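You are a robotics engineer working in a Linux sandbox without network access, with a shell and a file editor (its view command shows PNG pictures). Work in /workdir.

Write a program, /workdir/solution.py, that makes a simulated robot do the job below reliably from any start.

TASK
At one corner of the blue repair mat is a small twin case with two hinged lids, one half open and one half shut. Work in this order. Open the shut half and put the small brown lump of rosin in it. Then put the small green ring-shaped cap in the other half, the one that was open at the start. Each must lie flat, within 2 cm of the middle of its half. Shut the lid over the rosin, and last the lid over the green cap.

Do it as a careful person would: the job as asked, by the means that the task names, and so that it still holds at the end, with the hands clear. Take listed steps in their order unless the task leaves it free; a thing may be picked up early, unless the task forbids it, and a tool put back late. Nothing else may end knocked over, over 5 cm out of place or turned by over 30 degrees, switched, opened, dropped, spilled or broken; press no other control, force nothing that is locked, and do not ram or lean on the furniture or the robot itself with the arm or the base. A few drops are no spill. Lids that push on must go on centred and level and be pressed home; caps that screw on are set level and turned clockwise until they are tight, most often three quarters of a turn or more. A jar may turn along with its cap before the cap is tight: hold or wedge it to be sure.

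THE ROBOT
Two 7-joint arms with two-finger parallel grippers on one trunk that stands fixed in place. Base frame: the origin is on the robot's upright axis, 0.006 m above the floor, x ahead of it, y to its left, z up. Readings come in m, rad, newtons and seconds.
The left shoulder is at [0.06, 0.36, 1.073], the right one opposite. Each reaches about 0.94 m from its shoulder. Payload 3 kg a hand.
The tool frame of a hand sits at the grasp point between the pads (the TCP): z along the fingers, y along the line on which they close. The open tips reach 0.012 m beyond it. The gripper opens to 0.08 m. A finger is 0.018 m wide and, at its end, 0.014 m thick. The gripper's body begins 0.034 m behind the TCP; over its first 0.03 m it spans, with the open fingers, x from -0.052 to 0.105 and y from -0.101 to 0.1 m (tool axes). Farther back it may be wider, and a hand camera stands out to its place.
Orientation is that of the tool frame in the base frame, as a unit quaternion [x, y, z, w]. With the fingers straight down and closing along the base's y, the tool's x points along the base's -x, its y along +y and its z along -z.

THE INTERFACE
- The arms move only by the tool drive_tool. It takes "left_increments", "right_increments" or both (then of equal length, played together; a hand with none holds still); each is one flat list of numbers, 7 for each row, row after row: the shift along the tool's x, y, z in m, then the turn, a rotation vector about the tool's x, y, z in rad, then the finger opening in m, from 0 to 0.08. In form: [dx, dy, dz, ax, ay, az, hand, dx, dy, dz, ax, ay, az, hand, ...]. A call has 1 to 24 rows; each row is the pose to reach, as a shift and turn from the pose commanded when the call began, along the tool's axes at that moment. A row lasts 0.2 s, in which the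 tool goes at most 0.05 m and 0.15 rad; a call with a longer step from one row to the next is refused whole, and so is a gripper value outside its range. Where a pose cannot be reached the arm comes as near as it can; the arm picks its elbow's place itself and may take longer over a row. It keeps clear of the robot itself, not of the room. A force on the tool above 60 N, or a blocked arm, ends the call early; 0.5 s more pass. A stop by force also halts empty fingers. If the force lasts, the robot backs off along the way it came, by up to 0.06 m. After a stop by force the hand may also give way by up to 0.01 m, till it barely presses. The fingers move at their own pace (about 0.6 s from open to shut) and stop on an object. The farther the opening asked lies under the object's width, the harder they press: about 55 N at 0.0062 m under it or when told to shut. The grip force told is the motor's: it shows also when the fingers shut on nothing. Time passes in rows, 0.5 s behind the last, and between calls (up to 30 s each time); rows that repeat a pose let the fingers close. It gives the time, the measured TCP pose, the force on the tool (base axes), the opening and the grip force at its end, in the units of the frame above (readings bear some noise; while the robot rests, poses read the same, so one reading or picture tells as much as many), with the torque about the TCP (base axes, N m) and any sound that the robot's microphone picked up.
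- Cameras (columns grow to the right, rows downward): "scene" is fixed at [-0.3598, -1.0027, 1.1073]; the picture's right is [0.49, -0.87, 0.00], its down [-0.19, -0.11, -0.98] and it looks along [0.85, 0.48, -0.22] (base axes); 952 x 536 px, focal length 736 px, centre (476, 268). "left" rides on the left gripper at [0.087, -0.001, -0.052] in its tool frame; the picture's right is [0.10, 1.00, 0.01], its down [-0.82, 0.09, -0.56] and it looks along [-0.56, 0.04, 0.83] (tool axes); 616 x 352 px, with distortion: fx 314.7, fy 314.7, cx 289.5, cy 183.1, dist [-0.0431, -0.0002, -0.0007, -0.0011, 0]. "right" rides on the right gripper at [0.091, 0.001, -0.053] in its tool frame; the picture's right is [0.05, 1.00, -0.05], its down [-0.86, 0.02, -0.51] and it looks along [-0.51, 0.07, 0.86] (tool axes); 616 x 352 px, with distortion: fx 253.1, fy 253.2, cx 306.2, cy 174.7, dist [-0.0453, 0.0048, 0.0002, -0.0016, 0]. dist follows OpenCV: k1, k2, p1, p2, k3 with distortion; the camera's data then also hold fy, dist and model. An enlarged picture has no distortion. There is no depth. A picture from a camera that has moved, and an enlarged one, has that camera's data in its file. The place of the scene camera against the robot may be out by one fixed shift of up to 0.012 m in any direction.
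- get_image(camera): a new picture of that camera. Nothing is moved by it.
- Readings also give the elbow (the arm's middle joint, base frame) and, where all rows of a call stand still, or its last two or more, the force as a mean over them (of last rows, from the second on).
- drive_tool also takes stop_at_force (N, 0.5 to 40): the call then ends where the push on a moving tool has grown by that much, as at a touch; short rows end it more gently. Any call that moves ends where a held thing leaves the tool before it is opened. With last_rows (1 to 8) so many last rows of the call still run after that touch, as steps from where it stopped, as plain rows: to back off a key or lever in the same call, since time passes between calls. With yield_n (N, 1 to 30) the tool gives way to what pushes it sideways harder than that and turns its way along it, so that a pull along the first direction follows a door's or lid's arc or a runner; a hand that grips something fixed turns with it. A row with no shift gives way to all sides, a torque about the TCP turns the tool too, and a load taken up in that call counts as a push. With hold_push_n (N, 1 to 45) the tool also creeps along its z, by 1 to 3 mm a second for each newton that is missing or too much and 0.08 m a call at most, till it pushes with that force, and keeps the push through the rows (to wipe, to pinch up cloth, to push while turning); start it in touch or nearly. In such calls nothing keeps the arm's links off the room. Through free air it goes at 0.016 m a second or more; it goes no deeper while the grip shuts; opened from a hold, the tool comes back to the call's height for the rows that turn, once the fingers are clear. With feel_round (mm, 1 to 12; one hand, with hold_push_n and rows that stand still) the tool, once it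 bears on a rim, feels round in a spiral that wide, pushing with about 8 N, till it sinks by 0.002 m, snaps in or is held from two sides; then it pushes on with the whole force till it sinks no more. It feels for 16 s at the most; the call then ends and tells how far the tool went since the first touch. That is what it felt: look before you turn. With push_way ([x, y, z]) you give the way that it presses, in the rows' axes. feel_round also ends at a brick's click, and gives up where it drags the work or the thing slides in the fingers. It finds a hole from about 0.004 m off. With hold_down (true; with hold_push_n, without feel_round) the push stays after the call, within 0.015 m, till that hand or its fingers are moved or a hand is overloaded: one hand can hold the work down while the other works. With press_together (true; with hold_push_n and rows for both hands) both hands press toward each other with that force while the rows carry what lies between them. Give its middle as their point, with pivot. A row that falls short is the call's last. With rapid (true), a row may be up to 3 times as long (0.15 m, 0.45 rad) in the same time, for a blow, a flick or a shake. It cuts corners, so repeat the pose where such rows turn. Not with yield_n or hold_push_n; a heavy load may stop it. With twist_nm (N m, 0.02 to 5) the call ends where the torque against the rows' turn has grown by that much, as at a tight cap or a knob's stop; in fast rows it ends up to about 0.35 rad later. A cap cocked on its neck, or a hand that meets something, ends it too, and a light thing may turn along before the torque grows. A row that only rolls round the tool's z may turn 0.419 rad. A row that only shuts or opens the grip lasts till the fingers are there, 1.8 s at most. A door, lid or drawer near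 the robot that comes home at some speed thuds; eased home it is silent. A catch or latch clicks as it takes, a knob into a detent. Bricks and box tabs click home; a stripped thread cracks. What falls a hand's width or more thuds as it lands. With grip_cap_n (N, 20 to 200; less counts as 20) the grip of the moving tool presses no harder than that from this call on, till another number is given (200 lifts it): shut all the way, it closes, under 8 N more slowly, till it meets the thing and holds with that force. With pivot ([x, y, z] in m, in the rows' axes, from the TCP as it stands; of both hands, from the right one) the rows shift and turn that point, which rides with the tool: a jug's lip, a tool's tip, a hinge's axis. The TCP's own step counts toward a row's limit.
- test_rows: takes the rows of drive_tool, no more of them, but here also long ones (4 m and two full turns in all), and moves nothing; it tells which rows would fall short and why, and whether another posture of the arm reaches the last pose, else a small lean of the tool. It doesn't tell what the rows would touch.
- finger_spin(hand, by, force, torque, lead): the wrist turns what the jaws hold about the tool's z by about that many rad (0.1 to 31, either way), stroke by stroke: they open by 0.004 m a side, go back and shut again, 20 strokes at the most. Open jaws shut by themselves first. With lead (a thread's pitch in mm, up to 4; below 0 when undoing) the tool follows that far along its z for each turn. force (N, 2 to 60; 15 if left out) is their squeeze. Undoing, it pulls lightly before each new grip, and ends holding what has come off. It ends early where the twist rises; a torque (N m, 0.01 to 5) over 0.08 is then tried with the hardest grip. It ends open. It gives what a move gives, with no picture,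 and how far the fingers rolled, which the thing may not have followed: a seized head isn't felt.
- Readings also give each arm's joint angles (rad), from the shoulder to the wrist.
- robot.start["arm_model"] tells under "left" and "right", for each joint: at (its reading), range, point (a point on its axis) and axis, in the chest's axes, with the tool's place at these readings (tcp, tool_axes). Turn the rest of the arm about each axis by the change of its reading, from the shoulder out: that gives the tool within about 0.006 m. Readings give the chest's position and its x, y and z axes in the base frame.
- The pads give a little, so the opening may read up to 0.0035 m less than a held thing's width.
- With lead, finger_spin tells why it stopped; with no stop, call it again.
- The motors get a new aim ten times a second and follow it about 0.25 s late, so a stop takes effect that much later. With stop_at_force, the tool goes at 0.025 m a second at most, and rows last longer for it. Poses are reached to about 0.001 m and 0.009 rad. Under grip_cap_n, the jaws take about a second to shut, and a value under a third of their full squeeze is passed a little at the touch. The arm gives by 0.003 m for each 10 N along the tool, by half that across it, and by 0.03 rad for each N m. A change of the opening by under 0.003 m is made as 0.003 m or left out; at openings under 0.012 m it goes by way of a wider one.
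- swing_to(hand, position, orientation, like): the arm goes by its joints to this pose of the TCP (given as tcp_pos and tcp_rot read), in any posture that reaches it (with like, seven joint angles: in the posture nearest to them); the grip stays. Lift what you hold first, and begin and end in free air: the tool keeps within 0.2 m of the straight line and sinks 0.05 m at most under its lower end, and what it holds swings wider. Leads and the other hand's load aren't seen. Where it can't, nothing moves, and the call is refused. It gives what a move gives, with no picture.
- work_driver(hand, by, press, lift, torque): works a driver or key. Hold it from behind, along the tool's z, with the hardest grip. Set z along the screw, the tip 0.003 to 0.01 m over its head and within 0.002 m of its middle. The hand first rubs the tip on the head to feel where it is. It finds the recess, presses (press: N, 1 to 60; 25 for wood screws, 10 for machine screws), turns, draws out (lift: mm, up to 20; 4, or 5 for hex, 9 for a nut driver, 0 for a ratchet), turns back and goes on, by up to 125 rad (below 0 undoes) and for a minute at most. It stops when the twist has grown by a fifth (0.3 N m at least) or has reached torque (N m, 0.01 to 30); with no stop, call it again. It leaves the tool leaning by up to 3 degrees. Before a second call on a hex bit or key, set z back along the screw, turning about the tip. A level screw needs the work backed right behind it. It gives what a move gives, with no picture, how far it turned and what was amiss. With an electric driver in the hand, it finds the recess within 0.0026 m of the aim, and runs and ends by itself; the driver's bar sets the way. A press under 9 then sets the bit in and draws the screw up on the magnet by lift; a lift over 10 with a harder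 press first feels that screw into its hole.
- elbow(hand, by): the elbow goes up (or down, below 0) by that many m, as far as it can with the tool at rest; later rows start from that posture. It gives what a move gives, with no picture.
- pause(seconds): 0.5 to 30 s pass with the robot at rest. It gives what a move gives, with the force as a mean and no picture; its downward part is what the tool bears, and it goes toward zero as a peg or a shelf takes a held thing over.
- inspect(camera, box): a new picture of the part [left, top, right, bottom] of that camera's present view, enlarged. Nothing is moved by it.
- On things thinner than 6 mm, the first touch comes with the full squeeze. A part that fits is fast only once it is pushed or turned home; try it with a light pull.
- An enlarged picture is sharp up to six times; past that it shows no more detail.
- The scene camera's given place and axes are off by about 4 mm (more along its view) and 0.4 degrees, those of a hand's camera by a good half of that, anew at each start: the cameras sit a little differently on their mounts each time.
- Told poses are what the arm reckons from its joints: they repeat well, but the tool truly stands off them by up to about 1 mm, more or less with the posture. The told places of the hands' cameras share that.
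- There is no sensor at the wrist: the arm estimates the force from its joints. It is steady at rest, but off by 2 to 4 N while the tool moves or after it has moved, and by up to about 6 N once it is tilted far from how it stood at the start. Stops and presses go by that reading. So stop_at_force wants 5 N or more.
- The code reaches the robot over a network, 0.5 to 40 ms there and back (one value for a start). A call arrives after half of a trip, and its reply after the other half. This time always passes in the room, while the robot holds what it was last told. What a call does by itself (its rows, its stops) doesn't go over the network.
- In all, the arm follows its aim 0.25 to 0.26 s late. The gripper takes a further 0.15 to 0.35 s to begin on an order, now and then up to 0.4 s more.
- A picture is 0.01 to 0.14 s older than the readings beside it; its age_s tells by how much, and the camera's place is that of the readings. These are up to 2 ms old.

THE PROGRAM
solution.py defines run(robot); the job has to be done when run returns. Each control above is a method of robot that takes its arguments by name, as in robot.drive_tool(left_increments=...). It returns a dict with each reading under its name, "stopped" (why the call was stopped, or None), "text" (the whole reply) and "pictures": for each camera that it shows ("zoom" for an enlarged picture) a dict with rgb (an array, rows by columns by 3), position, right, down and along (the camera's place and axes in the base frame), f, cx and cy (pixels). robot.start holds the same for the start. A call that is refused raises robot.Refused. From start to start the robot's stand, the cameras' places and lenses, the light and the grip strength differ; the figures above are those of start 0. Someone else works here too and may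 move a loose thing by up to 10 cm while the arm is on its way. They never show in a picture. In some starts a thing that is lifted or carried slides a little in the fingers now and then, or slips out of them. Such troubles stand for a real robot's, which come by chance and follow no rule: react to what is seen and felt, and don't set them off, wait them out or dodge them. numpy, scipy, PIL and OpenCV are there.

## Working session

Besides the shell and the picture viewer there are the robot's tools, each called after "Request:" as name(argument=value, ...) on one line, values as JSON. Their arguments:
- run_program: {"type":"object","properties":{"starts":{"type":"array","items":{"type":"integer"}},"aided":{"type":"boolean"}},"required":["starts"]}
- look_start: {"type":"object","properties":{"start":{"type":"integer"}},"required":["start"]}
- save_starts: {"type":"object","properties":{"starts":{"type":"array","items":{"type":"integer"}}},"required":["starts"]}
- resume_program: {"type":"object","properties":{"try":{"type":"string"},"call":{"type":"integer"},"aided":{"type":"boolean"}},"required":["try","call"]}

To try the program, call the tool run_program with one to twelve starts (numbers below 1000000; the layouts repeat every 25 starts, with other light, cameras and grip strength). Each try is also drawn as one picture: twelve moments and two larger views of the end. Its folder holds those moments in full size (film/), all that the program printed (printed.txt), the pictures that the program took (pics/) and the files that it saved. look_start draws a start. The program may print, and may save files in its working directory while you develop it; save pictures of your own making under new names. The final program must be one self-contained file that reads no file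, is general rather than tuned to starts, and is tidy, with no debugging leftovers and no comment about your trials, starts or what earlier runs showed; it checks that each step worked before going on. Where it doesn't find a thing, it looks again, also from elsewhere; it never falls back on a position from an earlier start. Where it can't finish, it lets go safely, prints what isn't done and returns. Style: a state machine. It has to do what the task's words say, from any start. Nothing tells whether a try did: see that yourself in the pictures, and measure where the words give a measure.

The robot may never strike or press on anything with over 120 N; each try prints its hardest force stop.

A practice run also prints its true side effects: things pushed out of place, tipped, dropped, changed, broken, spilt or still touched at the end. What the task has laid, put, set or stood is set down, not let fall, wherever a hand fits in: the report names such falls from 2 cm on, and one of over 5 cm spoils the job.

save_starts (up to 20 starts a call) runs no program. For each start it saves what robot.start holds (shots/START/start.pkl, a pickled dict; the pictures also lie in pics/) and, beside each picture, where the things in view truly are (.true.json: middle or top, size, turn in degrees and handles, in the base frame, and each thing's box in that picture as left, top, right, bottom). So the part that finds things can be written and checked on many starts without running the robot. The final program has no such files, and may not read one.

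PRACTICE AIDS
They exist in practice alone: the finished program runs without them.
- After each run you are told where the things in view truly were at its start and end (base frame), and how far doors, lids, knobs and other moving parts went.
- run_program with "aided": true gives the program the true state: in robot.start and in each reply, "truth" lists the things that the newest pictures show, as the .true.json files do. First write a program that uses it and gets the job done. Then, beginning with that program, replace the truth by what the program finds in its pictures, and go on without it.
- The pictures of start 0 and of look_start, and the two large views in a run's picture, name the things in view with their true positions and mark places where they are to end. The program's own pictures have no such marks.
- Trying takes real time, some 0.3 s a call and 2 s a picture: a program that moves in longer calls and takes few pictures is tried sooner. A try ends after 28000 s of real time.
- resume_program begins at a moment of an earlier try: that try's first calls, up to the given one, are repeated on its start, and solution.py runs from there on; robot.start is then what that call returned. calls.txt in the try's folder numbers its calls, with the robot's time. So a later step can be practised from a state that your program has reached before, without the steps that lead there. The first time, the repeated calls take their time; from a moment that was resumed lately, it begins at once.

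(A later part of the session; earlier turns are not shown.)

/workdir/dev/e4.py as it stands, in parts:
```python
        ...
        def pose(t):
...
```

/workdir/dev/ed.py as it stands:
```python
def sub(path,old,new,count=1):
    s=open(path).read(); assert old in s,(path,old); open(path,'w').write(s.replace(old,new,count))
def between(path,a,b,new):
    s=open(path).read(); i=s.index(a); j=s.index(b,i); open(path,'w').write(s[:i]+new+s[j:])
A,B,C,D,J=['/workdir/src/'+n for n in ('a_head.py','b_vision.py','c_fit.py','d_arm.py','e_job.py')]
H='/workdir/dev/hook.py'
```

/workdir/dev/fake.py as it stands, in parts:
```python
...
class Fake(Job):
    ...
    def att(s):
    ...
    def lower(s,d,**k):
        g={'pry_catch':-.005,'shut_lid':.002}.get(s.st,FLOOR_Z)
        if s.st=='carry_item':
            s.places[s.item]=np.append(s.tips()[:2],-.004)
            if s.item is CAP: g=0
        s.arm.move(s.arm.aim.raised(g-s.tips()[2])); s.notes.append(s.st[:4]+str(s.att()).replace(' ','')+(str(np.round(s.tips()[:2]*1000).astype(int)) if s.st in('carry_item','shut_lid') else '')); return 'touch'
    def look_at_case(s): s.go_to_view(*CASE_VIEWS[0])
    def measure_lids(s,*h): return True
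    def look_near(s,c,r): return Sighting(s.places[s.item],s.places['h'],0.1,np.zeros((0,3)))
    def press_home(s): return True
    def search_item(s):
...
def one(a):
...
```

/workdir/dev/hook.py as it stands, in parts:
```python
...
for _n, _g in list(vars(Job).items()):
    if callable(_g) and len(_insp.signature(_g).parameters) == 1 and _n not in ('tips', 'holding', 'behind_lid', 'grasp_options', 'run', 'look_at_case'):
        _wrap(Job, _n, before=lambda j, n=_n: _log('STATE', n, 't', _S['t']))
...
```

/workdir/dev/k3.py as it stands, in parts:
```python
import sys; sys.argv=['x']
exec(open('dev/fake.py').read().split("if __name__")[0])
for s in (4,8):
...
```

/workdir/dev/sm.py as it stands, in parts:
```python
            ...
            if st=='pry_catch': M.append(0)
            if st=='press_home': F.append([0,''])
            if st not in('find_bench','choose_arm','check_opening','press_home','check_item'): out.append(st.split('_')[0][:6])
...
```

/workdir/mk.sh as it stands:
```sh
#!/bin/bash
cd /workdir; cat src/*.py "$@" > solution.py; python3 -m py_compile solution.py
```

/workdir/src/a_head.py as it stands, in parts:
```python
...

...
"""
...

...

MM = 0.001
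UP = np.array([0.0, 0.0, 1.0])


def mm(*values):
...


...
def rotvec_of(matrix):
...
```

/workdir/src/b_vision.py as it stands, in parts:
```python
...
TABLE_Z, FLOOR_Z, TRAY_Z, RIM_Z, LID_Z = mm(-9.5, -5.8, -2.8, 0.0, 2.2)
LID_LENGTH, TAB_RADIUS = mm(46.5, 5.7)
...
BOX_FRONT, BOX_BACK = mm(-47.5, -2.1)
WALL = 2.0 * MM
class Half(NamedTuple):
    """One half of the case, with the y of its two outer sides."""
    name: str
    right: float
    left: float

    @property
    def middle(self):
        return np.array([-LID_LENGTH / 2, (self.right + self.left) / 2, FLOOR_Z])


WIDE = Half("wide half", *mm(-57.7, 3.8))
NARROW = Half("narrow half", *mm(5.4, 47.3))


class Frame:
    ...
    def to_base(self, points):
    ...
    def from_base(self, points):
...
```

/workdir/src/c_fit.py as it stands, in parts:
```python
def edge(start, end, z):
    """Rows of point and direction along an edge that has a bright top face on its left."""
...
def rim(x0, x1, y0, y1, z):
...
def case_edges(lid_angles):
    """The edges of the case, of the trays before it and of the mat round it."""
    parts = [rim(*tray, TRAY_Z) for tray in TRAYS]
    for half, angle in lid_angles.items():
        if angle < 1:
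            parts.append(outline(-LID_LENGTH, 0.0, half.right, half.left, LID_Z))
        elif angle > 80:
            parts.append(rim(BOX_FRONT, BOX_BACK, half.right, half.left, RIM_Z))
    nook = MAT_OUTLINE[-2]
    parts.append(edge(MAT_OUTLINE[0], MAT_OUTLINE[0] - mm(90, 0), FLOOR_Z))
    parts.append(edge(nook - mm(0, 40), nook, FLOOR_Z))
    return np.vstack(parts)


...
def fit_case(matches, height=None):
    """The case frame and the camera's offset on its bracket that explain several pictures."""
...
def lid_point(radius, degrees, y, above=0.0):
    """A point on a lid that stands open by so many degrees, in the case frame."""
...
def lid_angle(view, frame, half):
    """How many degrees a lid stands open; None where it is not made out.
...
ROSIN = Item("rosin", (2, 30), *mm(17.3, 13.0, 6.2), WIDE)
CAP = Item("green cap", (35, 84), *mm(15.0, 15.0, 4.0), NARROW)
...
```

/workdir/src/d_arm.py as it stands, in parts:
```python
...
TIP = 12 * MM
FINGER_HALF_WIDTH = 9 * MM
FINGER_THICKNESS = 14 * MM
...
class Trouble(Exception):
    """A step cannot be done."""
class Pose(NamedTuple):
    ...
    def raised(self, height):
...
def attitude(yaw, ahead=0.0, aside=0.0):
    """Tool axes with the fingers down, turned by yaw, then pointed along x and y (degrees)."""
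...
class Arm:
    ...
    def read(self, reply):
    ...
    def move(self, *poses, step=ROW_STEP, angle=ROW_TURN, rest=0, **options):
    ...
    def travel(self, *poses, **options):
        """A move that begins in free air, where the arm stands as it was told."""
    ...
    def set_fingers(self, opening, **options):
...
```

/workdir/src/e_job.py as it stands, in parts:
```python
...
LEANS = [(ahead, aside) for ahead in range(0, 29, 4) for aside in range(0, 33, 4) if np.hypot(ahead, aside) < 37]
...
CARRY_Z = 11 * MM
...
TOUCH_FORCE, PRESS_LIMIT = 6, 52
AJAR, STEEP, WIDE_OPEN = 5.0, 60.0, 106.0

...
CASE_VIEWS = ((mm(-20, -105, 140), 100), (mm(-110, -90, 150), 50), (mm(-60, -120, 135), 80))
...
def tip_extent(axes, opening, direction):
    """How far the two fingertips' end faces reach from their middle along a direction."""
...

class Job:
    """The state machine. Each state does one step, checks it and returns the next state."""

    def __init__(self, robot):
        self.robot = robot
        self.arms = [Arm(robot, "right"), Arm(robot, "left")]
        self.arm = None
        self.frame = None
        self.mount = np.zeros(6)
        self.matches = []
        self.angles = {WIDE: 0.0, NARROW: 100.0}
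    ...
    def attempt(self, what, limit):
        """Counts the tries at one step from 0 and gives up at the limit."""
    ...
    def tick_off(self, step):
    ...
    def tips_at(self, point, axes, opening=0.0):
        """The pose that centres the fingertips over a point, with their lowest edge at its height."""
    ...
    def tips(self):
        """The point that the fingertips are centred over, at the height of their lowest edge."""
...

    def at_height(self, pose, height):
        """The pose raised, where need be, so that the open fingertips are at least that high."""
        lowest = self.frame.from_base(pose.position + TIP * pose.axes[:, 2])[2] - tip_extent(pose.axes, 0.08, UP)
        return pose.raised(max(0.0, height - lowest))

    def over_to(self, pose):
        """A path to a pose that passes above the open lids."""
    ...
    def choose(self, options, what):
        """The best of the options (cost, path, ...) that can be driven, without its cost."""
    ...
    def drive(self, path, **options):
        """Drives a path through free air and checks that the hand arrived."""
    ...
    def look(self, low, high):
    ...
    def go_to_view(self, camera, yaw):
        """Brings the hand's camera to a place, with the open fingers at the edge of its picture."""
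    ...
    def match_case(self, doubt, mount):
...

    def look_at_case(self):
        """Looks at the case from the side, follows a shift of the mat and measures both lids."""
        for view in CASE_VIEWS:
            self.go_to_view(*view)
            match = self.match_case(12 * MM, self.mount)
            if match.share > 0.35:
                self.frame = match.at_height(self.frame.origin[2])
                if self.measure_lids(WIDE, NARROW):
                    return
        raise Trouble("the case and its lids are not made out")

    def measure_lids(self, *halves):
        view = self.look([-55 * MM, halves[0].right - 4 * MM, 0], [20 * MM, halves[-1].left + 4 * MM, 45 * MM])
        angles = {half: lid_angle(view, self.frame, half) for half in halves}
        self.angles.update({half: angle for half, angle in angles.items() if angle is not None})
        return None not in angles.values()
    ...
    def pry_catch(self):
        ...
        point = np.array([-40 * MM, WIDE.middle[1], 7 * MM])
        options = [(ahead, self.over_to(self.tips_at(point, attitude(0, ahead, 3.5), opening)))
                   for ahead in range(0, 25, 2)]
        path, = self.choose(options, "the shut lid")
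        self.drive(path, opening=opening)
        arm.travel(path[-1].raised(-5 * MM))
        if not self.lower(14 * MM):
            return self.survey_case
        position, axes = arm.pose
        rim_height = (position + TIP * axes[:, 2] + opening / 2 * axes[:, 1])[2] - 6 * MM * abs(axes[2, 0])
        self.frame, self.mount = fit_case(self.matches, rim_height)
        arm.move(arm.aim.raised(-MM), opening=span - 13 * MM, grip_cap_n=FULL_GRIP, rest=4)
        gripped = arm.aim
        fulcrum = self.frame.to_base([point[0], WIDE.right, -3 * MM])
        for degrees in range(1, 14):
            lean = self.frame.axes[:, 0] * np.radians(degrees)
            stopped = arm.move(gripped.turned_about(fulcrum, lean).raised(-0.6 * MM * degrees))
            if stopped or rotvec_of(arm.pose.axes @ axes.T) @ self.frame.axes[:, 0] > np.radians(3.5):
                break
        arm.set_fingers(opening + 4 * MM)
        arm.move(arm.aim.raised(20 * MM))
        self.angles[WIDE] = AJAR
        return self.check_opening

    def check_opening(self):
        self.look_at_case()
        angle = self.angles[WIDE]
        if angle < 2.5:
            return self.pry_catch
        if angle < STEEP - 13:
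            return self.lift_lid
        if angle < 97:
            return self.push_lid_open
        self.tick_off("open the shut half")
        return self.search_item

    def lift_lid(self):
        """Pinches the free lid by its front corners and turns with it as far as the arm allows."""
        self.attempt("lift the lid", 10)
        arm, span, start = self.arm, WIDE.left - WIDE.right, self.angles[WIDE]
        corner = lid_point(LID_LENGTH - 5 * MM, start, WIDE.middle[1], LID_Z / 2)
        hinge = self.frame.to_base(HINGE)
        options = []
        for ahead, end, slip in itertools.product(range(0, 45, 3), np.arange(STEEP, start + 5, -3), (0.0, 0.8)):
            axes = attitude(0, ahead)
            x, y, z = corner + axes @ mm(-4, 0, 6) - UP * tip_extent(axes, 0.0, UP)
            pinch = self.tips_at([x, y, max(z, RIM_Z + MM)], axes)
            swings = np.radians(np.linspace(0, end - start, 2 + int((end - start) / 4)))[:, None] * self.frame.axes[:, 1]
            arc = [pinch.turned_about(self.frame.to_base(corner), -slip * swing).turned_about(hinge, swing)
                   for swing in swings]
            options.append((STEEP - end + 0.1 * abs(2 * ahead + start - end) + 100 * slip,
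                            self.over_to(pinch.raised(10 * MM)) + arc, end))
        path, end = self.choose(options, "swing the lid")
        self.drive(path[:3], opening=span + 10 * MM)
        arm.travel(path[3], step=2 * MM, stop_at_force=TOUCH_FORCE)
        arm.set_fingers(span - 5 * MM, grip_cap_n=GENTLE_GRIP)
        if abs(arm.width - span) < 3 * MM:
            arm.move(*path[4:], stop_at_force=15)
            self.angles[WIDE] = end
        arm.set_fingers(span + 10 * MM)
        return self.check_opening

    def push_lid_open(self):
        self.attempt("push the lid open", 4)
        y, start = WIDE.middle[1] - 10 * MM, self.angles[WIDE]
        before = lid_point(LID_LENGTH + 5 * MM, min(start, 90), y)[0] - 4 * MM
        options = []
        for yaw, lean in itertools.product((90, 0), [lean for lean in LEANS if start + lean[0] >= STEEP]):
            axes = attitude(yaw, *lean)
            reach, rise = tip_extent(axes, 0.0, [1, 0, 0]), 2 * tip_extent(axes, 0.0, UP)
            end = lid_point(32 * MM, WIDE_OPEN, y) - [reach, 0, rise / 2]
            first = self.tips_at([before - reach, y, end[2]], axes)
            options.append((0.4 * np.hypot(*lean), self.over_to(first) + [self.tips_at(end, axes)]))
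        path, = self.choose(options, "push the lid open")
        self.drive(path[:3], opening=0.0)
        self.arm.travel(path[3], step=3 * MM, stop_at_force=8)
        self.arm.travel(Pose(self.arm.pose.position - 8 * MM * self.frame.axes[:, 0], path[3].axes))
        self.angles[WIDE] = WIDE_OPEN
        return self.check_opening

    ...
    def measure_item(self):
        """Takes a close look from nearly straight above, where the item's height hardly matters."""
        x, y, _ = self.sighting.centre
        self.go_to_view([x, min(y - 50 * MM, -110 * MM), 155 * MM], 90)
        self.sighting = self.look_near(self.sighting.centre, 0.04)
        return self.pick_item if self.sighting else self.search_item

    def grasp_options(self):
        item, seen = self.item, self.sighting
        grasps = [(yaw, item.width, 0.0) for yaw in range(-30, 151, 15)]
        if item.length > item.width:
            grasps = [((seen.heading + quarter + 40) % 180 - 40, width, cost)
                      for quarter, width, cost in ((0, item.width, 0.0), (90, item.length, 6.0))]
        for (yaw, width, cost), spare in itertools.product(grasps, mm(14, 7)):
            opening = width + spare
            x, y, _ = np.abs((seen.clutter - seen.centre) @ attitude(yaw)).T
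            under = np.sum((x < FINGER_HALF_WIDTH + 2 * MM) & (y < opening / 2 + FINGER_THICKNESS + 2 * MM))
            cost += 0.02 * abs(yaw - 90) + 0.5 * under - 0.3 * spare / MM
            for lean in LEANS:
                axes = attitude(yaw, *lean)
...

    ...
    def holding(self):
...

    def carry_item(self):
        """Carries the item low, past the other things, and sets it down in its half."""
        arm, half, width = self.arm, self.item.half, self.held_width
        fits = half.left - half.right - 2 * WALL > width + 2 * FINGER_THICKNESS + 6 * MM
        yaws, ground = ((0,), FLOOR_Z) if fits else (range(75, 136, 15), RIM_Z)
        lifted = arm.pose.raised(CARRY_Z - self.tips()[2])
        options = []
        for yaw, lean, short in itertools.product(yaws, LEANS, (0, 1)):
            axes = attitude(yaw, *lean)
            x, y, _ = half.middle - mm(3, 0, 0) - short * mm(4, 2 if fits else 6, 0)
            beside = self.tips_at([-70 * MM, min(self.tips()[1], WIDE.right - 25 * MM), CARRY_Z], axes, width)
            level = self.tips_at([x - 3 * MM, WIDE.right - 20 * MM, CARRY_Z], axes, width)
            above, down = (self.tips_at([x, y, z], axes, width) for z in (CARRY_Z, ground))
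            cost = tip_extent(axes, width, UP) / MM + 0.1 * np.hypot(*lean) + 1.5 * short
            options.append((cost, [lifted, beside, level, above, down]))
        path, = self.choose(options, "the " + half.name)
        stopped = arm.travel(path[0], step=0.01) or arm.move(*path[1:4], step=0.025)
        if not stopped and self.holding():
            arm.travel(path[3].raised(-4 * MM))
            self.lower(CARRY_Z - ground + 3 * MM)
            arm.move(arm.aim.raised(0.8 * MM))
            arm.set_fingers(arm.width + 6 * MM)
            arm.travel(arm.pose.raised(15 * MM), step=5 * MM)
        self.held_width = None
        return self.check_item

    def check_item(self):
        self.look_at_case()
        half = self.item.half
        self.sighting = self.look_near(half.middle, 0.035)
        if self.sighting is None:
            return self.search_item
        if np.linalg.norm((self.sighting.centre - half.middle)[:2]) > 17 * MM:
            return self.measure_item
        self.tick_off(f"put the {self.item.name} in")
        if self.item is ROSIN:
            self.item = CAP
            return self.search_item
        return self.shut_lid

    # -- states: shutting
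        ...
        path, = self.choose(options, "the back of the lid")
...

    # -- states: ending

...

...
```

View /workdir/m1.png

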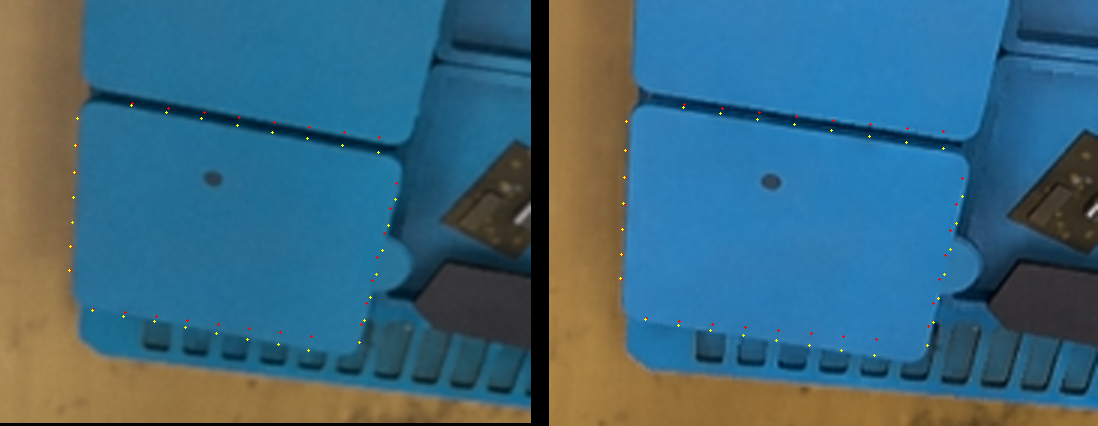

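```bash
cd /workdir && export OMP_NUM_THREADS=1 OPENBLAS_NUM_THREADS=1; python3 - <<'E'
exec(open('dev/ed.py').read())
sub(C,'''        elif angle > 80:
''','''        elif angle < 25:
            parts.append(edge([0.0, half.right], [0.0, half.left], LID_Z))
        elif angle > 80:
''')
sub(B,'return np.array([-LID_LENGTH / 2, (self','return np.array([(BOX_FRONT + BOX_BACK) / 2, (self')
sub(B,'''

WIDE = Half(''','''
    @property
    def inside(self):
        """The length and width between its walls."""
        return np.array([BOX_BACK - BOX_FRONT, self.left - self.right]) - 2 * WALL


WIDE = Half(''')
between(J,'    def look_at_case','    def look_near','''    def look_at_case(self):
        """Looks at the case from the side, follows a shift of the mat and measures both lids."""
        for camera, yaw in CASE_VIEWS:
            self.go_to_view(camera, yaw)
            match = self.match_case(12 * MM, self.mount)
            if match.share > 0.35:
                frame = match.at_height(self.frame.origin[2])
                view = self.look(mm(-55, -62, 0), mm(20, 52, 45))
                angles = {half: lid_angle(view, frame, half) for half in self.angles}
                if None not in angles.values():
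                    self.frame, self.angles = frame, angles
                    return
        raise Trouble("the case and its lids are not made out")

''')
sub(J,'''        position, axes = arm.pose
        rim_height = (position + TIP * axes[:, 2] + opening / 2 * axes[:, 1])[2] - 6 * MM * abs(axes[2, 0])
        self.frame, self.mount = fit_case(self.matches, rim_height)
''','''        rim_height = self.left_tip_height()
        if self.matches:
            self.frame, self.mount = fit_case(self.matches, rim_height)
            self.matches = []
''')
sub(J,'''            if stopped or rotvec_of(arm.pose.axes @ axes.T) @ self.frame.axes[:, 0] > np.radians(3.5):''',
'''            if stopped or arm.width < span - 4 * MM or self.left_tip_height() > rim_height + 3 * MM:''')
sub(J,'''    def at_height(self, pose''','''    def left_tip_height(self):
        """The height in the base frame of the pad's lower edge on the hand's +y side."""
        position, axes = self.arm.pose
        return position[2] + axes[2] @ [0.0, self.arm.width / 2, TIP] - 6 * MM * abs(axes[2, 0])

    def at_height(self, pose''')
between(J,'    def check_opening','    def lift_lid','''    def check_opening(self):
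        self.look_at_case()
        if self.angles[WIDE] < AJAR / 2:
            return self.pry_catch
        if self.angles[WIDE] < STEEP - 13:
            return self.lift_lid
        if min(self.angles.values()) < UPRIGHT:
            return self.push_lid_open
        self.tick_off("open the shut half")
        return self.search_item

''')
sub(J,'AJAR, STEEP, WIDE_OPEN = 5.0, 60.0, 106.0','AJAR, LOW, STEEP, UPRIGHT, WIDE_OPEN = 5.0, 30.0, 60.0, 94.0, 106.0')
sub(J,'''        self.attempt("push the lid open", 4)
        y, start = WIDE.middle[1] - 10 * MM, self.angles[WIDE]
''','''        """Pushes the less open lid back with shut fingers."""
        self.attempt("push the lid open", 5)
        half = min(self.angles, key=self.angles.get)
        y, start = half.middle[1] - 10 * MM, self.angles[half]
''')
sub(J,'self.angles[WIDE] = WIDE_OPEN','self.angles[half] = WIDE_OPEN')
sub(J,'''        self.sighting = self.look_near(self.sighting.centre, 0.04)
        return self.pick_item if self.sighting else self.search_item
''','''        self.sighting = self.look_near(self.sighting.centre, 0.04)
        if self.sighting is None:
            return self.search_item
        return self.next_item if lies_in_place(self.item, self.sighting) else self.pick_item
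''')
sub(J,'''

class Job:''','''

def lies_in_place(item, seen):
    """Whether an item lies near the middle of its half, too far from the walls to lean on one."""
    offset = np.abs(seen.centre - item.half.middle)[:2]
    return np.linalg.norm(offset) < 15 * MM and np.all(offset < (item.half.inside - item.length) / 2 + 1.5 * MM)


class Job:''')
sub(J,'''            x, y, _ = np.abs((seen.clutter - seen.centre) @ attitude(yaw)).T''','''            x, y, _ = np.abs((clutter - seen.centre) @ attitude(yaw)).T''')
sub(J,'''        item, seen = self.item, self.sighting
''','''        item, seen = self.item, self.sighting
        clutter = np.vstack([seen.clutter, case_edges(self.angles)[:, :3]])
''')
between(J,'    def carry_item','    # -- states: ending','''    def carry_item(self):
        """Carries the item low, round the other half if it can, and sets it down in its own.

        Where the fingers do not fit between the walls, they come down on the rim.
        """
        arm, half, width = self.arm, self.item.half, self.held_width
        fits = half.inside[1] > width + 2 * FINGER_THICKNESS + 6 * MM
        yaws, ground = ((0,), FLOOR_Z) if fits else (range(75, 136, 15), RIM_Z)
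        lanes = mm(-30) if half is WIDE else mm(-95, -66, -30)
        lifted = arm.pose.raised(max(CARRY_Z - self.tips()[2], 5 * MM))
        options = []
        for yaw, lean, short, (rank, lane) in itertools.product(yaws, LEANS, (0, 1), enumerate(lanes)):
            axes = attitude(yaw, *lean)
            x, y, _ = half.middle - mm(2, 0, 0) - short * mm(3, 2 if fits else 4, 0)
            points = [(lane, WIDE.right - 20 * MM, CARRY_Z), (lane, y - 15 * MM, CARRY_Z), (x, y, CARRY_Z), (x, y, ground)]
            if self.tips()[1] > WIDE.right and self.tips()[0] > lanes[0]:
                points = points[2:]
            cost = tip_extent(axes, width, UP) / MM + 0.1 * np.hypot(*lean) + 1.5 * short + 4 * rank
            options.append((cost, [lifted, *(self.tips_at(point, axes, width) for point in points)]))
        path, = self.choose(options, "the " + half.name)
        stopped = arm.travel(path[0], step=0.01) or arm.move(*path[1:-1], step=0.025)
        if not stopped and self.holding():
            arm.travel(path[-2].raised(-4 * MM))
            self.lower(CARRY_Z - ground + 3 * MM)
            arm.move(arm.aim.raised(0.8 * MM))
            arm.set_fingers(arm.width + 6 * MM)
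            arm.travel(arm.pose.raised(15 * MM), step=5 * MM)
        elif self.holding():
            self.attempt("carry the " + self.item.name, 3)
            return self.carry_item
        self.held_width = None
        return self.check_item

    def check_item(self):
        self.look_at_case()
        if min(self.angles.values()) < STEEP + 20:
            return self.check_opening
        self.sighting = self.look_near(self.item.half.middle, 0.035)
        if self.sighting is None:
            return self.search_item
        return self.next_item if lies_in_place(self.item, self.sighting) else self.measure_item

    def next_item(self):
        self.tick_off(f"put the {self.item.name} in")
        if self.item is ROSIN:
            self.item = CAP
            return self.search_item
        self.item, self.arm.clicked = ROSIN, False
        rosin = self.look_near(WIDE.middle, 0.035)
        return self.swing_lid_down if rosin and lies_in_place(ROSIN, rosin) else self.search_item

    # -- states: shutting

    def swing_lid_down(self):
        """Sweeps the lid down from behind, with shut fingers or the open hand's far finger."""
        half = self.half
        self.attempt("swing down the lid of the " + half.name, 5)
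        behind = max(lid_point(radius, self.angles[half], 0.0, LID_Z)[0] for radius in mm(30, 52)) + 4 * MM
        options = []
        for opening, yaw, lean, short in itertools.product((0.0, 0.08), (90, 105), LEANS, mm(0, 12)):
            axes, y = attitude(yaw, *lean), half.middle[1] - short
            contact = axes @ [0.0, -opening / 2 if opening else FINGER_THICKNESS, TIP]
            start = behind + FINGER_HALF_WIDTH * abs(axes[0, 0]) + 16 * MM * np.tan(np.radians(lean[0]))
            sweep = [self.at_height(Pose(self.frame.to_base([x, y, z] - contact), self.frame.axes @ axes), 6 * MM)
                     for x, z in [(start, 33 * MM), *mm([-20, 33], [-40, 15])]]
            x, _, z = self.frame.from_base(sweep[-1].position) + contact
            end = np.degrees(np.arctan2(z - LID_Z, -x))
            if end < min(self.angles[half] - 8, 43):
                cost = 0.4 * np.hypot(*lean) + 0.2 * short / MM + 0.05 * yaw + 40 * opening + 0.3 * end
                options.append((cost, self.over_to(sweep[0]) + sweep[1:], opening, end))
        path, opening, end = self.choose(options, "the back of the lid")
        self.drive(path[:2], opening=opening)
        self.arm.travel(*path[2:], step=5 * MM, stop_at_force=12)
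        self.angles[half] = end
        return self.check_shutting

    def press_lid_home(self):
        """Presses on the lid's front, harder step by step, till its catch clicks."""
        half, arm = self.half, self.arm
        self.attempt("shut the " + half.name, 4)
        options = []
        for yaw, lean, short in itertools.product((90, 105), LEANS, mm(0, 10)):
            axes = attitude(yaw, *lean)
            front = [MM - LID_LENGTH + tip_extent(axes, 0.0, [1, 0, 0]), half.middle[1] - short, 32 * MM]
            above = self.tips_at(front, axes)
            options.append((0.4 * np.hypot(*lean) + 0.2 * short / MM + 0.05 * yaw,
                            [*self.over_to(above), above.raised(-23 * MM), above.raised(-30 * MM)]))
        path, = self.choose(options, "the front of the lid")
        self.drive(path[:2], opening=0.0)
        arm.travel(path[2])
        arm.move(path[3], step=4 * MM, stop_at_force=12)
        self.lower(14 * MM)
        for _ in range(20):
            if arm.clicked or np.linalg.norm(arm.force) > PRESS_LIMIT or self.tips()[2] > 8 * MM:
                break
            ease = np.append(arm.force[:2] * 0.1 * MM, -2.5 * MM)
            if arm.move(Pose(arm.aim.position + ease, arm.aim.axes), step=1.5 * MM):
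                break
        arm.move(path[2], step=0.01)
        self.angles[half] = AJAR
        return self.check_shutting

    def check_shutting(self):
        self.look_at_case()
        angle, clicked, self.arm.clicked = self.angles[self.half], self.arm.clicked, False
        if angle > LOW:
            return self.swing_lid_down
        if angle > (3.0 if clicked else 1.2):
            return self.press_lid_home
        self.angles[self.half] = 0.0
        self.tick_off("shut the " + self.half.name)
        if self.half is WIDE:
            self.half = NARROW
            return self.swing_lid_down if self.angles[NARROW] > LOW else self.press_lid_home
        return self.withdraw

''')
sub(H,"('tips', 'holding', 'behind_lid',","('tips', 'holding', 'left_tip_height',")
sub('dev/sm.py',"press_home","press_lid_home",9); sub('dev/sm.py',"'press_lid_home','check_item')","'check_item','next_item','check_shutting','measure_item')")
F='dev/fake.py'
sub(F,"'shut_lid'","'press_lid_home'",9)
sub(F,"        if s.st=='carry_item':\n","        s.arm.clicked=s.st=='press_lid_home'\n        if s.st=='carry_item':\n")
sub(F,"    def look_at_case(s): s.go_to_view(*CASE_VIEWS[0])","""    def look_at_case(s):
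        if s.st=='check_shutting' and not s.arm.clicked: s.notes.append('sw%s/%.0f>%.0f'%(str(s.att()).replace(' ',''),s.arm.width*1000,s.angles[s.half]))
        s.go_to_view(*CASE_VIEWS[0])
        if s.arm.clicked: s.angles[s.half]=0.""")
E
time python3 dev/fake.py "[0,6,8]" "[0,1,2]" | sed 's/pick\[90,0,0\]//g; s/pry_.*carr/carr/'
```

```text
0/0 r (500 -778 -83°) room 18/4/lift_ gap 151 lifts 1 cpu 1  sw-0.00 carr[90,4,8][-27  26] sw[90,0,0]/0>18 pres[90,0,0][-31 -27] sw[90,4,4]/0>18 pres[90,4,8][-31  26]
0/1 r (513 -774 -87°) room 18/4/lift_ gap 149 lifts 1 cpu 1  sw-0.00 carr[90,4,4][-27  26] sw[90,0,0]/0>18 pres[90,0,0][-31 -27] sw[90,4,4]/0>18 pres[90,0,4][-32  26]
0/2 r (505 -771 -86°) room 18/4/lift_ gap 149 lifts 1 cpu 1  sw-0.00 carr[90,4,4][-27  26] sw[90,0,0]/0>18 pres[90,0,0][-32 -27] sw[90,4,4]/0>18 pres[90,0,4][-32  26]
6/0 r (908 -168 -38°) room 11/4/lift_ gap 90 lifts 4 cpu 3  sw-0.00 carr[77,16,20][-27  26] sw[105,4,8]/80>20 pres[90,4,8][-31 -27] sw[92,8,28]/80>27 pres[92,12,20][-31  26]
6/1 r (927 -186 -39°) room 9/4/lift_ gap 103 lifts 5 cpu 6  sw-0.00 carr[94,16,24][-30  22] sw[91,4,20]/80>18 pres[91,8,12][-32 -27] sw[94,15,28]/80>39 sw[90,0,28]/80>18 pres[94,19,23][-32  26]
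6/2 r (922 -172 -40°) room 9/4/lift_ gap 122 lifts 4 cpu 5  sw-0.00 carr[78,20,20][-30  22] sw[91,4,16]/80>18 pres[91,8,12][-32 -27] sw[93,12,28]/80>34 sw[91,4,24]/80>19 pres[94,16,24][-32  26]
8/0 l (870 423 -1°) room 16/5/lift_ gap 109 lifts 2 cpu 2  sw-0.01 carr[91,8,16][-27  26] sw[90,0,0]/80>18 pres[90,0,0][-31 -27] sw[105,0,12]/80>18 pres[105,0,4][-30  26]
8/1 l (885 428 -3°) room 18/4/lift_ gap 137 lifts 2 cpu 2  sw-0.00 carr[91,8,16][-27  26] sw[90,4,0]/80>18 pres[90,0,0][-32 -27] sw[106,4,12]/80>23 pres[90,0,4][-32  26]
8/2 l (889 430 -1°) room 18/1/choos gap 133 lifts 2 cpu 2  sw-0.00 carr[91,8,16][-27  26] sw[90,4,0]/80>18 pres[90,0,0][-32 -27] sw[91,4,20]/80>18 pres[90,4,8][-31  26]
9 done
real	0m40.492s
user	1m17.137s
sys	0m0.501s
```

```bash
cd /workdir && ./mk.sh dev/hook.py
```

```text
(no output)
```

Request:
run_program(starts=[8,12,31,2,13,26], aided=true)

```text
start 8: the program ran to its end; ended at 207 s after 138 calls; force stops 0; side effects: none; picture: runs/014_start8/film.png
truly, at the start (base frame, m): right screw box lid middle [0.846, 0.396, 0.798], turned to -0.0 degrees (shut 0.0, open 110.0); rosin lump middle [0.725, 0.351, 0.793], turned -93.0 degrees; silicone repair mat middle [0.717, 0.27, 0.793], turned -91.0 degrees; green tube cap middle [0.651, 0.343, 0.792], turned 90.0 degrees; left screw box lid middle [0.879, 0.449, 0.819], turned to 110.0 degrees (shut 0.0, open 110.0); yellow-capped screwdriver middle [0.609, 0.072, 0.795], turned -160.0 degrees; bamboo toothbrush middle [0.655, 0.072, 0.798], turned 26.0 degrees; old phone battery middle [0.635, 0.171, 0.796], turned -96.0 degrees; green screwdriver middle [0.66, 0.062, 0.795], turned -157.0 degrees; opened phone middle [0.636, 0.182, 0.796], turned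 -96.0 degrees; curved paper cutting middle [0.592, -0.036, 0.79], its own corners [[0.575, -0.036, 0.79], [0.573, -0.041, 0.79], [0.611, -0.042, 0.79], [0.61, -0.027, 0.79]], 100% lying open; plastic pry sheet middle [0.649, -0.039, 0.791], its own corners [[0.63, -0.013, 0.791], [0.625, -0.06, 0.791], [0.689, -0.059, 0.791], [0.683, -0.013, 0.791]], 100% lying open; long paper cutting middle [0.687, -0.013, 0.789], its own corners [[0.659, 0.014, 0.787], [0.697, -0.052, 0.791], [0.704, -0.043, 0.79], [0.683, 0.014, 0.788]], 100% lying open; computer mouse middle [0.635, -0.115, 0.806], turned -89.0 degrees; mouse wheel middle [0.66, -0.115, 0.809], turned to -0.0 degrees (shut 0.0, open 360.0); alcohol bottle cap middle [0.691, 0.52, 0.967], turned -14.0 degrees
truly, at the end (base frame, m): right screw box lid middle [0.845, 0.396, 0.798], turned to -0.0 degrees (shut 0.0, open 110.0); rosin lump middle [0.841, 0.397, 0.793], turned 173.0 degrees; silicone repair mat middle [0.715, 0.269, 0.793], turned -91.0 degrees; green tube cap middle [0.842, 0.451, 0.792], turned 102.0 degrees; left screw box lid middle [0.846, 0.45, 0.798], turned to -0.0 degrees (shut 0.0, open 110.0); spare logic board middle [0.802, 0.387, 0.792], turned -90.0 degrees; alcohol bottle cap middle [0.691, 0.52, 0.967], turned -14.0 degrees; phone back cover middle [0.698, 0.421, 0.794], turned -92.0 degrees; camera module middle [0.798, 0.41, 0.792], turned 98.0 degrees; SIM tray middle [0.685, 0.437, 0.793], turned -104.0 degrees; spare charging board middle [0.801, 0.442, 0.792], turned -115.0 degrees; opened phone middle [0.635, 0.182, 0.796], turned -96.0 degrees; alcohol bottle middle [0.691, 0.52, 0.877], turned -14.0 degrees; old phone battery middle [0.634, 0.171, 0.796], turned -96.0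 degrees; board cover plate middle [0.794, 0.466, 0.794], turned -99.0 degrees; nozzle cap middle [0.897, 0.091, 0.904], turned -141.0 degrees
truly, parts that move: right screw box lid turns from 0 (shut) to 110 (open) degrees: -0 at the start, -0 to 105.8 on the way, -0 at the end; left screw box lid turns from 0 (shut) to 110 (open) degrees: 110 at the start, -0 to 110 on the way, -0 at the end; mouse wheel turns from 0 (shut) to 360 (open) degrees: -0 at the start, -0 to -0 on the way, -0 at the end; left desk drawer slides from 0 (shut) to 310 (open) mm: 0 at the start, 0 to 0 on the way, 0 at the end
Done.

start 12: the program ran to its end; ended at 209 s after 140 calls; force stops 0; side effects: none; picture: runs/014_start12/film.png
truly, at the start (base frame, m): right screw box lid middle [0.858, -0.3, 0.785], turned to -0.0 degrees (shut 0.0, open 110.0); rosin lump middle [0.737, -0.255, 0.781], turned -134.0 degrees; silicone repair mat middle [0.677, -0.311, 0.78], turned -132.0 degrees; green tube cap middle [0.679, -0.21, 0.779], turned -117.0 degrees; left screw box lid middle [0.917, -0.281, 0.806], turned to 110.0 degrees (shut 0.0, open 110.0); yellow-capped screwdriver middle [0.466, -0.39, 0.782], turned 159.0 degrees; bamboo toothbrush middle [0.502, -0.42, 0.785], turned -15.0 degrees; old phone battery middle [0.551, -0.332, 0.783], turned -137.0 degrees; green screwdriver middle [0.498, -0.431, 0.782], turned 162.0 degrees; opened phone middle [0.559, -0.325, 0.783], turned -137.0 degrees; curved paper cutting middle [0.384, -0.461, 0.777], its own corners [[0.37, -0.45, 0.777], [0.365, -0.452, 0.777], [0.394, -0.478, 0.777], [0.402, -0.466, 0.777]], 100% lying open; long paper cutting middle [0.47, -0.506, 0.776], its own corners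 [[0.467, -0.467, 0.774], [0.452, -0.541, 0.778], [0.463, -0.539, 0.777], [0.485, -0.482, 0.775]], 100% lying open; plastic pry sheet middle [0.425, -0.5, 0.778], its own corners [[0.427, -0.468, 0.778], [0.393, -0.5, 0.778], [0.441, -0.542, 0.778], [0.467, -0.503, 0.778]], 100% lying open; front camera module middle [0.596, -0.486, 0.78], turned -84.0 degrees; nozzle cap middle [0.697, -0.564, 0.891], turned 178.0 degrees; SIM card middle [0.602, -0.502, 0.778], turned -112.0 degrees
truly, at the end (base frame, m): right screw box lid middle [0.857, -0.3, 0.785], turned to 0.0 degrees (shut 0.0, open 110.0); rosin lump middle [0.855, -0.297, 0.781], turned 134.0 degrees; silicone repair mat middle [0.676, -0.311, 0.78], turned -132.0 degrees; green tube cap middle [0.891, -0.258, 0.779], turned -119.0 degrees; left screw box lid middle [0.893, -0.26, 0.785], turned to -0.0 degrees (shut 0.0, open 110.0); alcohol bottle cap middle [0.823, -0.106, 0.954], turned -52.0 degrees; spare logic board middle [0.818, -0.279, 0.779], turned -131.0 degrees; phone back cover middle [0.763, -0.185, 0.781], turned -133.0 degrees; camera module middle [0.83, -0.258, 0.779], turned 56.0 degrees; SIM tray middle [0.762, -0.164, 0.78], turned -145.0 degrees; alcohol bottle middle [0.824, -0.105, 0.864], turned -52.0 degrees; spare charging board middle [0.854, -0.237, 0.779], turned -156.0 degrees; opened phone middle [0.558, -0.324, 0.783], turned -137.0 degrees; board cover plate middle [0.864, -0.213, 0.781], turned -140.0 degrees; old phone battery middle [0.55, -0.332, 0.783], turned -137.0 degrees; antenna board middle [0.652, -0.49, 0.78], turned -41.0 degrees
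truly, parts that move: right screw box lid turns from 0 (shut) to 110 (open) degrees: -0 at the start, -0 to 105.3 on the way, 0 at the end; left screw box lid turns from 0 (shut) to 110 (open) degrees: 110 at the start, -0 to 110 on the way, -0 at the end; left desk drawer slides from 0 (shut) to 310 (open) mm: 0 at the start, 0 to 0 on the way, 0 at the end
Done.

start 31: the program ran to its end; ended at 229 s after 126 calls; force stops 0; side effects: none; picture: runs/014_start31/film.png
truly, at the start (base frame, m): right screw box lid middle [0.873, -0.175, 0.792], turned to -0.0 degrees (shut 0.0, open 110.0); rosin lump middle [0.749, -0.139, 0.788], turned -130.0 degrees; silicone repair mat middle [0.693, -0.199, 0.787], turned -128.0 degrees; green tube cap middle [0.686, -0.103, 0.787], turned 16.0 degrees; left screw box lid middle [0.931, -0.152, 0.814], turned to 110.0 degrees (shut 0.0, open 110.0); nozzle cap middle [0.73, -0.45, 0.898], turned -178.0 degrees; laptop's Ctrl key middle [0.698, -0.482, 0.855], slid to -0.0 (shut 0.0, open 0.002); laptop's Fn key middle [0.684, -0.498, 0.855], slid to -0.0 (shut 0.0, open 0.002); laptop's Shift key middle [0.704, -0.505, 0.863], slid to -0.0 (shut 0.0, open 0.002); laptop's Home key middle [0.671, -0.514, 0.855], slid to -0.0 (shut 0.0, open 0.002); laptop's Caps key middle [0.722, -0.513, 0.871], slid to -0.0 (shut 0.0, open 0.002); front camera module middle [0.624, -0.379, 0.787], turned -80.0 degrees; green screwdriver middle [0.523, -0.331, 0.789], turned 166.0 degrees; lighter fluid bottle middle [0.73, -0.45, 0.833], turned -178.0 degrees; laptop's Z key middle [0.681, -0.532, 0.863], slid to -0.0 (shut 0.0, open 0.002); laptop's Alt key middle [0.657, -0.531, 0.855], slid to -0.0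 (shut 0.0, open 0.002)
truly, at the end (base frame, m): right screw box lid middle [0.872, -0.175, 0.792], turned to -0.0 degrees (shut 0.0, open 110.0); rosin lump middle [0.869, -0.172, 0.788], turned 140.0 degrees; silicone repair mat middle [0.692, -0.198, 0.787], turned -128.0 degrees; green tube cap middle [0.903, -0.13, 0.787], turned 17.0 degrees; left screw box lid middle [0.905, -0.133, 0.792], turned to -0.0 degrees (shut 0.0, open 110.0); alcohol bottle cap middle [0.82, 0.018, 0.961], turned -42.0 degrees; spare logic board middle [0.832, -0.157, 0.786], turned -127.0 degrees; phone back cover middle [0.769, -0.067, 0.789], turned -129.0 degrees; camera module middle [0.842, -0.136, 0.786], turned 60.0 degrees; SIM tray middle [0.768, -0.046, 0.787], turned -141.0 degrees; spare charging board middle [0.864, -0.112, 0.786], turned -152.0 degrees; alcohol bottle middle [0.82, 0.018, 0.871], turned -42.0 degrees; board cover plate middle [0.873, -0.088, 0.788], turned -136.0 degrees; opened phone middle [0.575, -0.22, 0.79], turned -133.0 degrees; old phone battery middle [0.568, -0.228, 0.79], turned -133.0 degrees; toothpick middle [0.694, -0.377, 0.786], turned -44.0 degrees
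truly, parts that move: right screw box lid turns from 0 (shut) to 110 (open) degrees: -0 at the start, -0 to 104.5 on the way, -0 at the end; left screw box lid turns from 0 (shut) to 110 (open) degrees: 110 at the start, -0 to 110 on the way, -0 at the end; laptop's Ctrl key slides from 0 (shut) to 2 (open) mm: -0 at the start, -0 to -0 on the way, -0 at the end; laptop's Fn key slides from 0 (shut) to 2 (open) mm: -0 at the start, -0 to -0 on the way, -0 at the end; laptop's Shift key slides from 0 (shut) to 2 (open) mm: -0 at the start, -0 to -0 on the way, -0 at the end; laptop's Home key slides from 0 (shut) to 2 (open) mm: -0 at the start, -0 to -0 on the way, -0 at the end; laptop's Caps key slides from 0 (shut) to 2 (open) mm: -0 at the start, -0 to -0 on the way, -0 at the end; laptop's Z key slides from 0 (shut) to 2 (open) mm: -0 at the start, -0 to -0 on the way, -0 at the end
Done.

start 2: the program ran to its end; ended at 194 s after 132 calls; force stops 0; side effects: none; picture: runs/014_start2/film.png
truly, at the start (base frame, m): right screw box lid middle [0.798, -0.33, 0.783], turned to -0.0 degrees (shut 0.0, open 110.0); rosin lump middle [0.677, -0.284, 0.779], turned -134.0 degrees; silicone repair mat middle [0.617, -0.34, 0.779], turned -133.0 degrees; green tube cap middle [0.616, -0.238, 0.778], turned -145.0 degrees; left screw box lid middle [0.856, -0.31, 0.805], turned to 106.0 degrees (shut 0.0, open 110.0); alcohol bottle cap middle [0.767, -0.14, 0.952], turned -40.0 degrees; alcohol bottle middle [0.767, -0.14, 0.863], turned -40.0 degrees; yellow-capped screwdriver middle [0.405, -0.418, 0.781], turned 158.0 degrees; bamboo toothbrush middle [0.441, -0.448, 0.783], turned -16.0 degrees; nozzle cap middle [0.635, -0.593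, 0.89], turned 178.0 degrees; green screwdriver middle [0.437, -0.458, 0.78], turned 162.0 degrees; old phone battery middle [0.491, -0.36, 0.781], turned -137.0 degrees; long paper cutting middle [0.408, -0.533, 0.775], its own corners [[0.405, -0.495, 0.773], [0.39, -0.568, 0.776], [0.401, -0.566, 0.776], [0.423, -0.51, 0.773]], 100% lying open; plastic pry sheet middle [0.363, -0.527, 0.776], its own corners [[0.366, -0.495, 0.776], [0.331, -0.527, 0.776], [0.379, -0.569, 0.776], [0.405, -0.53, 0.776]], 100% lying open; opened phone middle [0.499, -0.353, 0.781], turned -137.0 degrees; front camera module middle [0.534, -0.514, 0.778], turned -84.0 degrees
truly, at the end (base frame, m): right screw box lid middle [0.797, -0.33, 0.783], turned to 0.0 degrees (shut 0.0, open 110.0); rosin lump middle [0.793, -0.327, 0.779], turned 133.0 degrees; silicone repair mat middle [0.615, -0.339, 0.779], turned -133.0 degrees; green tube cap middle [0.83, -0.288, 0.778], turned -147.0 degrees; left screw box lid middle [0.833, -0.29, 0.783], turned to -0.0 degrees (shut 0.0, open 110.0); spare logic board middle [0.758, -0.309, 0.777], turned -131.0 degrees; alcohol bottle cap middle [0.767, -0.14, 0.952], turned -40.0 degrees; camera module middle [0.77, -0.288, 0.778], turned 56.0 degrees; phone back cover middle [0.703, -0.214, 0.78], turned -133.0 degrees; SIM tray middle [0.703, -0.193, 0.778], turned -145.0 degrees; spare charging board middle [0.794, -0.267, 0.778], turned -156.0 degrees; alcohol bottle middle [0.767, -0.14, 0.863], turned -40.0 degrees; board cover plate middle [0.804, -0.243, 0.78], turned -140.0 degrees; opened phone middle [0.498, -0.352, 0.781], turned -137.0 degrees; old phone battery middle [0.49, -0.36, 0.781], turned -137.0 degrees; toothpick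 middle [0.604, -0.517, 0.777], turned -48.0 degrees
truly, parts that move: right screw box lid turns from 0 (shut) to 110 (open) degrees: -0 at the start, -0 to 109.3 on the way, 0 at the end; left screw box lid turns from 0 (shut) to 110 (open) degrees: 106 at the start, -0 to 106 on the way, -0 at the end; laptop's Ctrl key slides from 0 (shut) to 2 (open) mm: -0 at the start, -0 to -0 on the way, -0 at the end; left desk drawer slides from 0 (shut) to 310 (open) mm: -0 at the start, -0 to -0 on the way, -0 at the end
Done.

start 13: the program ran to its end; ended at 188 s after 129 calls; force stops 0; side effects: none; picture: runs/014_start13/film.png
truly, at the start (base frame, m): right screw box lid middle [0.687, 0.101, 0.787], turned to -0.0 degrees (shut 0.0, open 110.0); rosin lump middle [0.568, 0.049, 0.783], turned -90.0 degrees; silicone repair mat middle [0.564, -0.032, 0.783], turned -88.0 degrees; green tube cap middle [0.503, 0.037, 0.782], turned 79.0 degrees; left screw box lid middle [0.714, 0.156, 0.81], turned to 102.9 degrees (shut 0.0, open 110.0); alcohol bottle cap middle [0.525, 0.218, 0.957], turned -3.0 degrees; nozzle cap middle [0.754, -0.201, 0.894], turned -138.0 degrees; alcohol bottle middle [0.525, 0.218, 0.867], turned -3.0 degrees; laptop's Tab key middle [0.807, -0.252, 0.875], slid to -0.0 (shut 0.0, open 0.002); laptop's Esc key middle [0.827, -0.25, 0.883], slid to -0.0 (shut 0.0, open 0.002); laptop's Caps key middle [0.788, -0.255, 0.867], slid to -0.0 (shut 0.0, open 0.002); laptop's Ctrl key middle [0.749, -0.247, 0.851], slid to -0.0 (shut 0.0, open 0.002); laptop's Shift key middle [0.769, -0.26, 0.859], slid to -0.0 (shut 0.0, open 0.002); laptop's 1 key middle [0.827, -0.275, 0.883], slid to -0.0 (shut 0.0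, open 0.002); laptop's Fn key middle [0.749, -0.268, 0.851], slid to -0.0 (shut 0.0, open 0.002); laptop's Q key middle [0.807, -0.28, 0.875], slid to -0.0 (shut 0.0, open 0.002)
truly, at the end (base frame, m): right screw box lid middle [0.686, 0.101, 0.787], turned to 0.0 degrees (shut 0.0, open 110.0); rosin lump middle [0.683, 0.102, 0.783], turned 169.0 degrees; silicone repair mat middle [0.563, -0.032, 0.783], turned -88.0 degrees; green tube cap middle [0.683, 0.154, 0.782], turned 93.0 degrees; left screw box lid middle [0.684, 0.155, 0.787], turned to -0.0 degrees (shut 0.0, open 110.0); spare logic board middle [0.643, 0.089, 0.782], turned -86.0 degrees; alcohol bottle cap middle [0.525, 0.218, 0.957], turned -3.0 degrees; phone back cover middle [0.538, 0.118, 0.784], turned -89.0 degrees; camera module middle [0.638, 0.112, 0.782], turned 100.0 degrees; SIM tray middle [0.523, 0.133, 0.782], turned -101.0 degrees; spare charging board middle [0.639, 0.144, 0.782], turned -111.0 degrees; alcohol bottle middle [0.525, 0.218, 0.867], turned -3.0 degrees; opened phone middle [0.488, -0.124, 0.786], turned -93.0 degrees; board cover plate middle [0.631, 0.168, 0.784], turned -96.0 degrees; old phone battery middle [0.488, -0.135, 0.786], turned -93.0 degrees; toothpick middle [0.68, -0.167, 0.781], turned -4.0 degrees
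truly, parts that move: right screw box lid turns from 0 (shut) to 110 (open) degrees: -0 at the start, -0 to 106.1 on the way, 0 at the end; left screw box lid turns from 0 (shut) to 110 (open) degrees: 102.9 at the start, -0 to 110 on the way, -0 at the end; laptop's Tab key slides from 0 (shut) to 2 (open) mm: -0 at the start, -0 to -0 on the way, -0 at the end; laptop's Esc key slides from 0 (shut) to 2 (open) mm: -0 at the start, -0 to -0 on the way, -0 at the end; laptop's Caps key slides from 0 (shut) to 2 (open) mm: -0 at the start, -0 to -0 on the way, -0 at the end; laptop's Ctrl key slides from 0 (shut) to 2 (open) mm: -0 at the start, -0 to -0 on the way, -0 at the end; laptop's Shift key slides from 0 (shut) to 2 (open) mm: -0 at the start, -0 to -0 on the way, -0 at the end; laptop's 1 key slides from 0 (shut) to 2 (open) mm: -0 at the start, -0 to -0 on the way, -0 at the end
Done.

start 26: the program ran to its end; ended at 195 s after 119 calls; force stops 0; side effects: none; picture: runs/014_start26/film.png
truly, at the start (base frame, m): right screw box lid middle [0.639, 0.094, 0.794], turned to -0.0 degrees (shut 0.0, open 110.0); rosin lump middle [0.524, 0.034, 0.791], turned -86.0 degrees; silicone repair mat middle [0.526, -0.048, 0.79], turned -84.0 degrees; green tube cap middle [0.457, 0.019, 0.789], turned 117.0 degrees; left screw box lid middle [0.665, 0.151, 0.816], turned to 110.0 degrees (shut 0.0, open 110.0); alcohol bottle cap middle [0.476, 0.198, 0.964], turned 7.0 degrees; nozzle cap middle [0.727, -0.202, 0.901], turned -134.0 degrees; opened phone middle [0.457, -0.144, 0.793], turned -89.0 degrees; old phone battery middle [0.457, -0.155, 0.793], turned -89.0 degrees; laptop's Ctrl key middle [0.726, -0.248, 0.858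], slid to -0.0 (shut 0.0, open 0.002); lighter fluid bottle middle [0.727, -0.202, 0.836], turned -134.0 degrees; vibration motor board middle [0.641, -0.2, 0.794], turned 6.0 degrees; antenna board middle [0.643, -0.186, 0.79], turned 7.0 degrees; alcohol bottle middle [0.476, 0.198, 0.874], turned 7.0 degrees; front camera module middle [0.601, -0.226, 0.79], turned -36.0 degrees; laptop's Shift key middle [0.746, -0.261, 0.866], slid to -0.0 (shut 0.0, open 0.002)
truly, at the end (base frame, m): right screw box lid middle [0.638, 0.094, 0.795], turned to 0.0 degrees (shut 0.0, open 110.0); rosin lump middle [0.635, 0.095, 0.79], turned -178.0 degrees; silicone repair mat middle [0.525, -0.048, 0.79], turned -84.0 degrees; green tube cap middle [0.63, 0.148, 0.789], turned 133.0 degrees; left screw box lid middle [0.632, 0.148, 0.794], turned to -0.0 degrees (shut 0.0, open 110.0); alcohol bottle cap middle [0.476, 0.198, 0.964], turned 7.0 degrees; spare logic board middle [0.597, 0.079, 0.789], turned -82.0 degrees; phone back cover middle [0.489, 0.1, 0.791], turned -85.0 degrees; camera module middle [0.589, 0.102, 0.789], turned 105.0 degrees; SIM tray middle [0.474, 0.114, 0.79], turned -96.0 degrees; spare charging board middle [0.589, 0.134, 0.789], turned -107.0 degrees; alcohol bottle middle [0.476, 0.198, 0.874], turned 7.0 degrees; opened phone middle [0.457, -0.145, 0.793], turned -88.0 degrees; board cover plate middle [0.578, 0.157, 0.791], turned -91.0 degrees; old phone battery middle [0.457, -0.156, 0.793], turned -88.0 degrees; antenna board middle [0.643, -0.186, 0.79], turned 8.0 degrees
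truly, parts that move: right screw box lid turns from 0 (shut) to 110 (open) degrees: -0 at the start, -0 to 105.1 on the way, 0 at the end; left screw box lid turns from 0 (shut) to 110 (open) degrees: 110 at the start, -0 to 110 on the way, -0 at the end; laptop's Ctrl key slides from 0 (shut) to 2 (open) mm: -0 at the start, -0 to -0 on the way, -0 at the end; laptop's Shift key slides from 0 (shut) to 2 (open) mm: -0 at the start, -0 to -0 on the way, -0 at the end; left desk drawer slides from 0 (shut) to 310 (open) mm: 0 at the start, 0 to 0 on the way, 0 at the end
Done.
```

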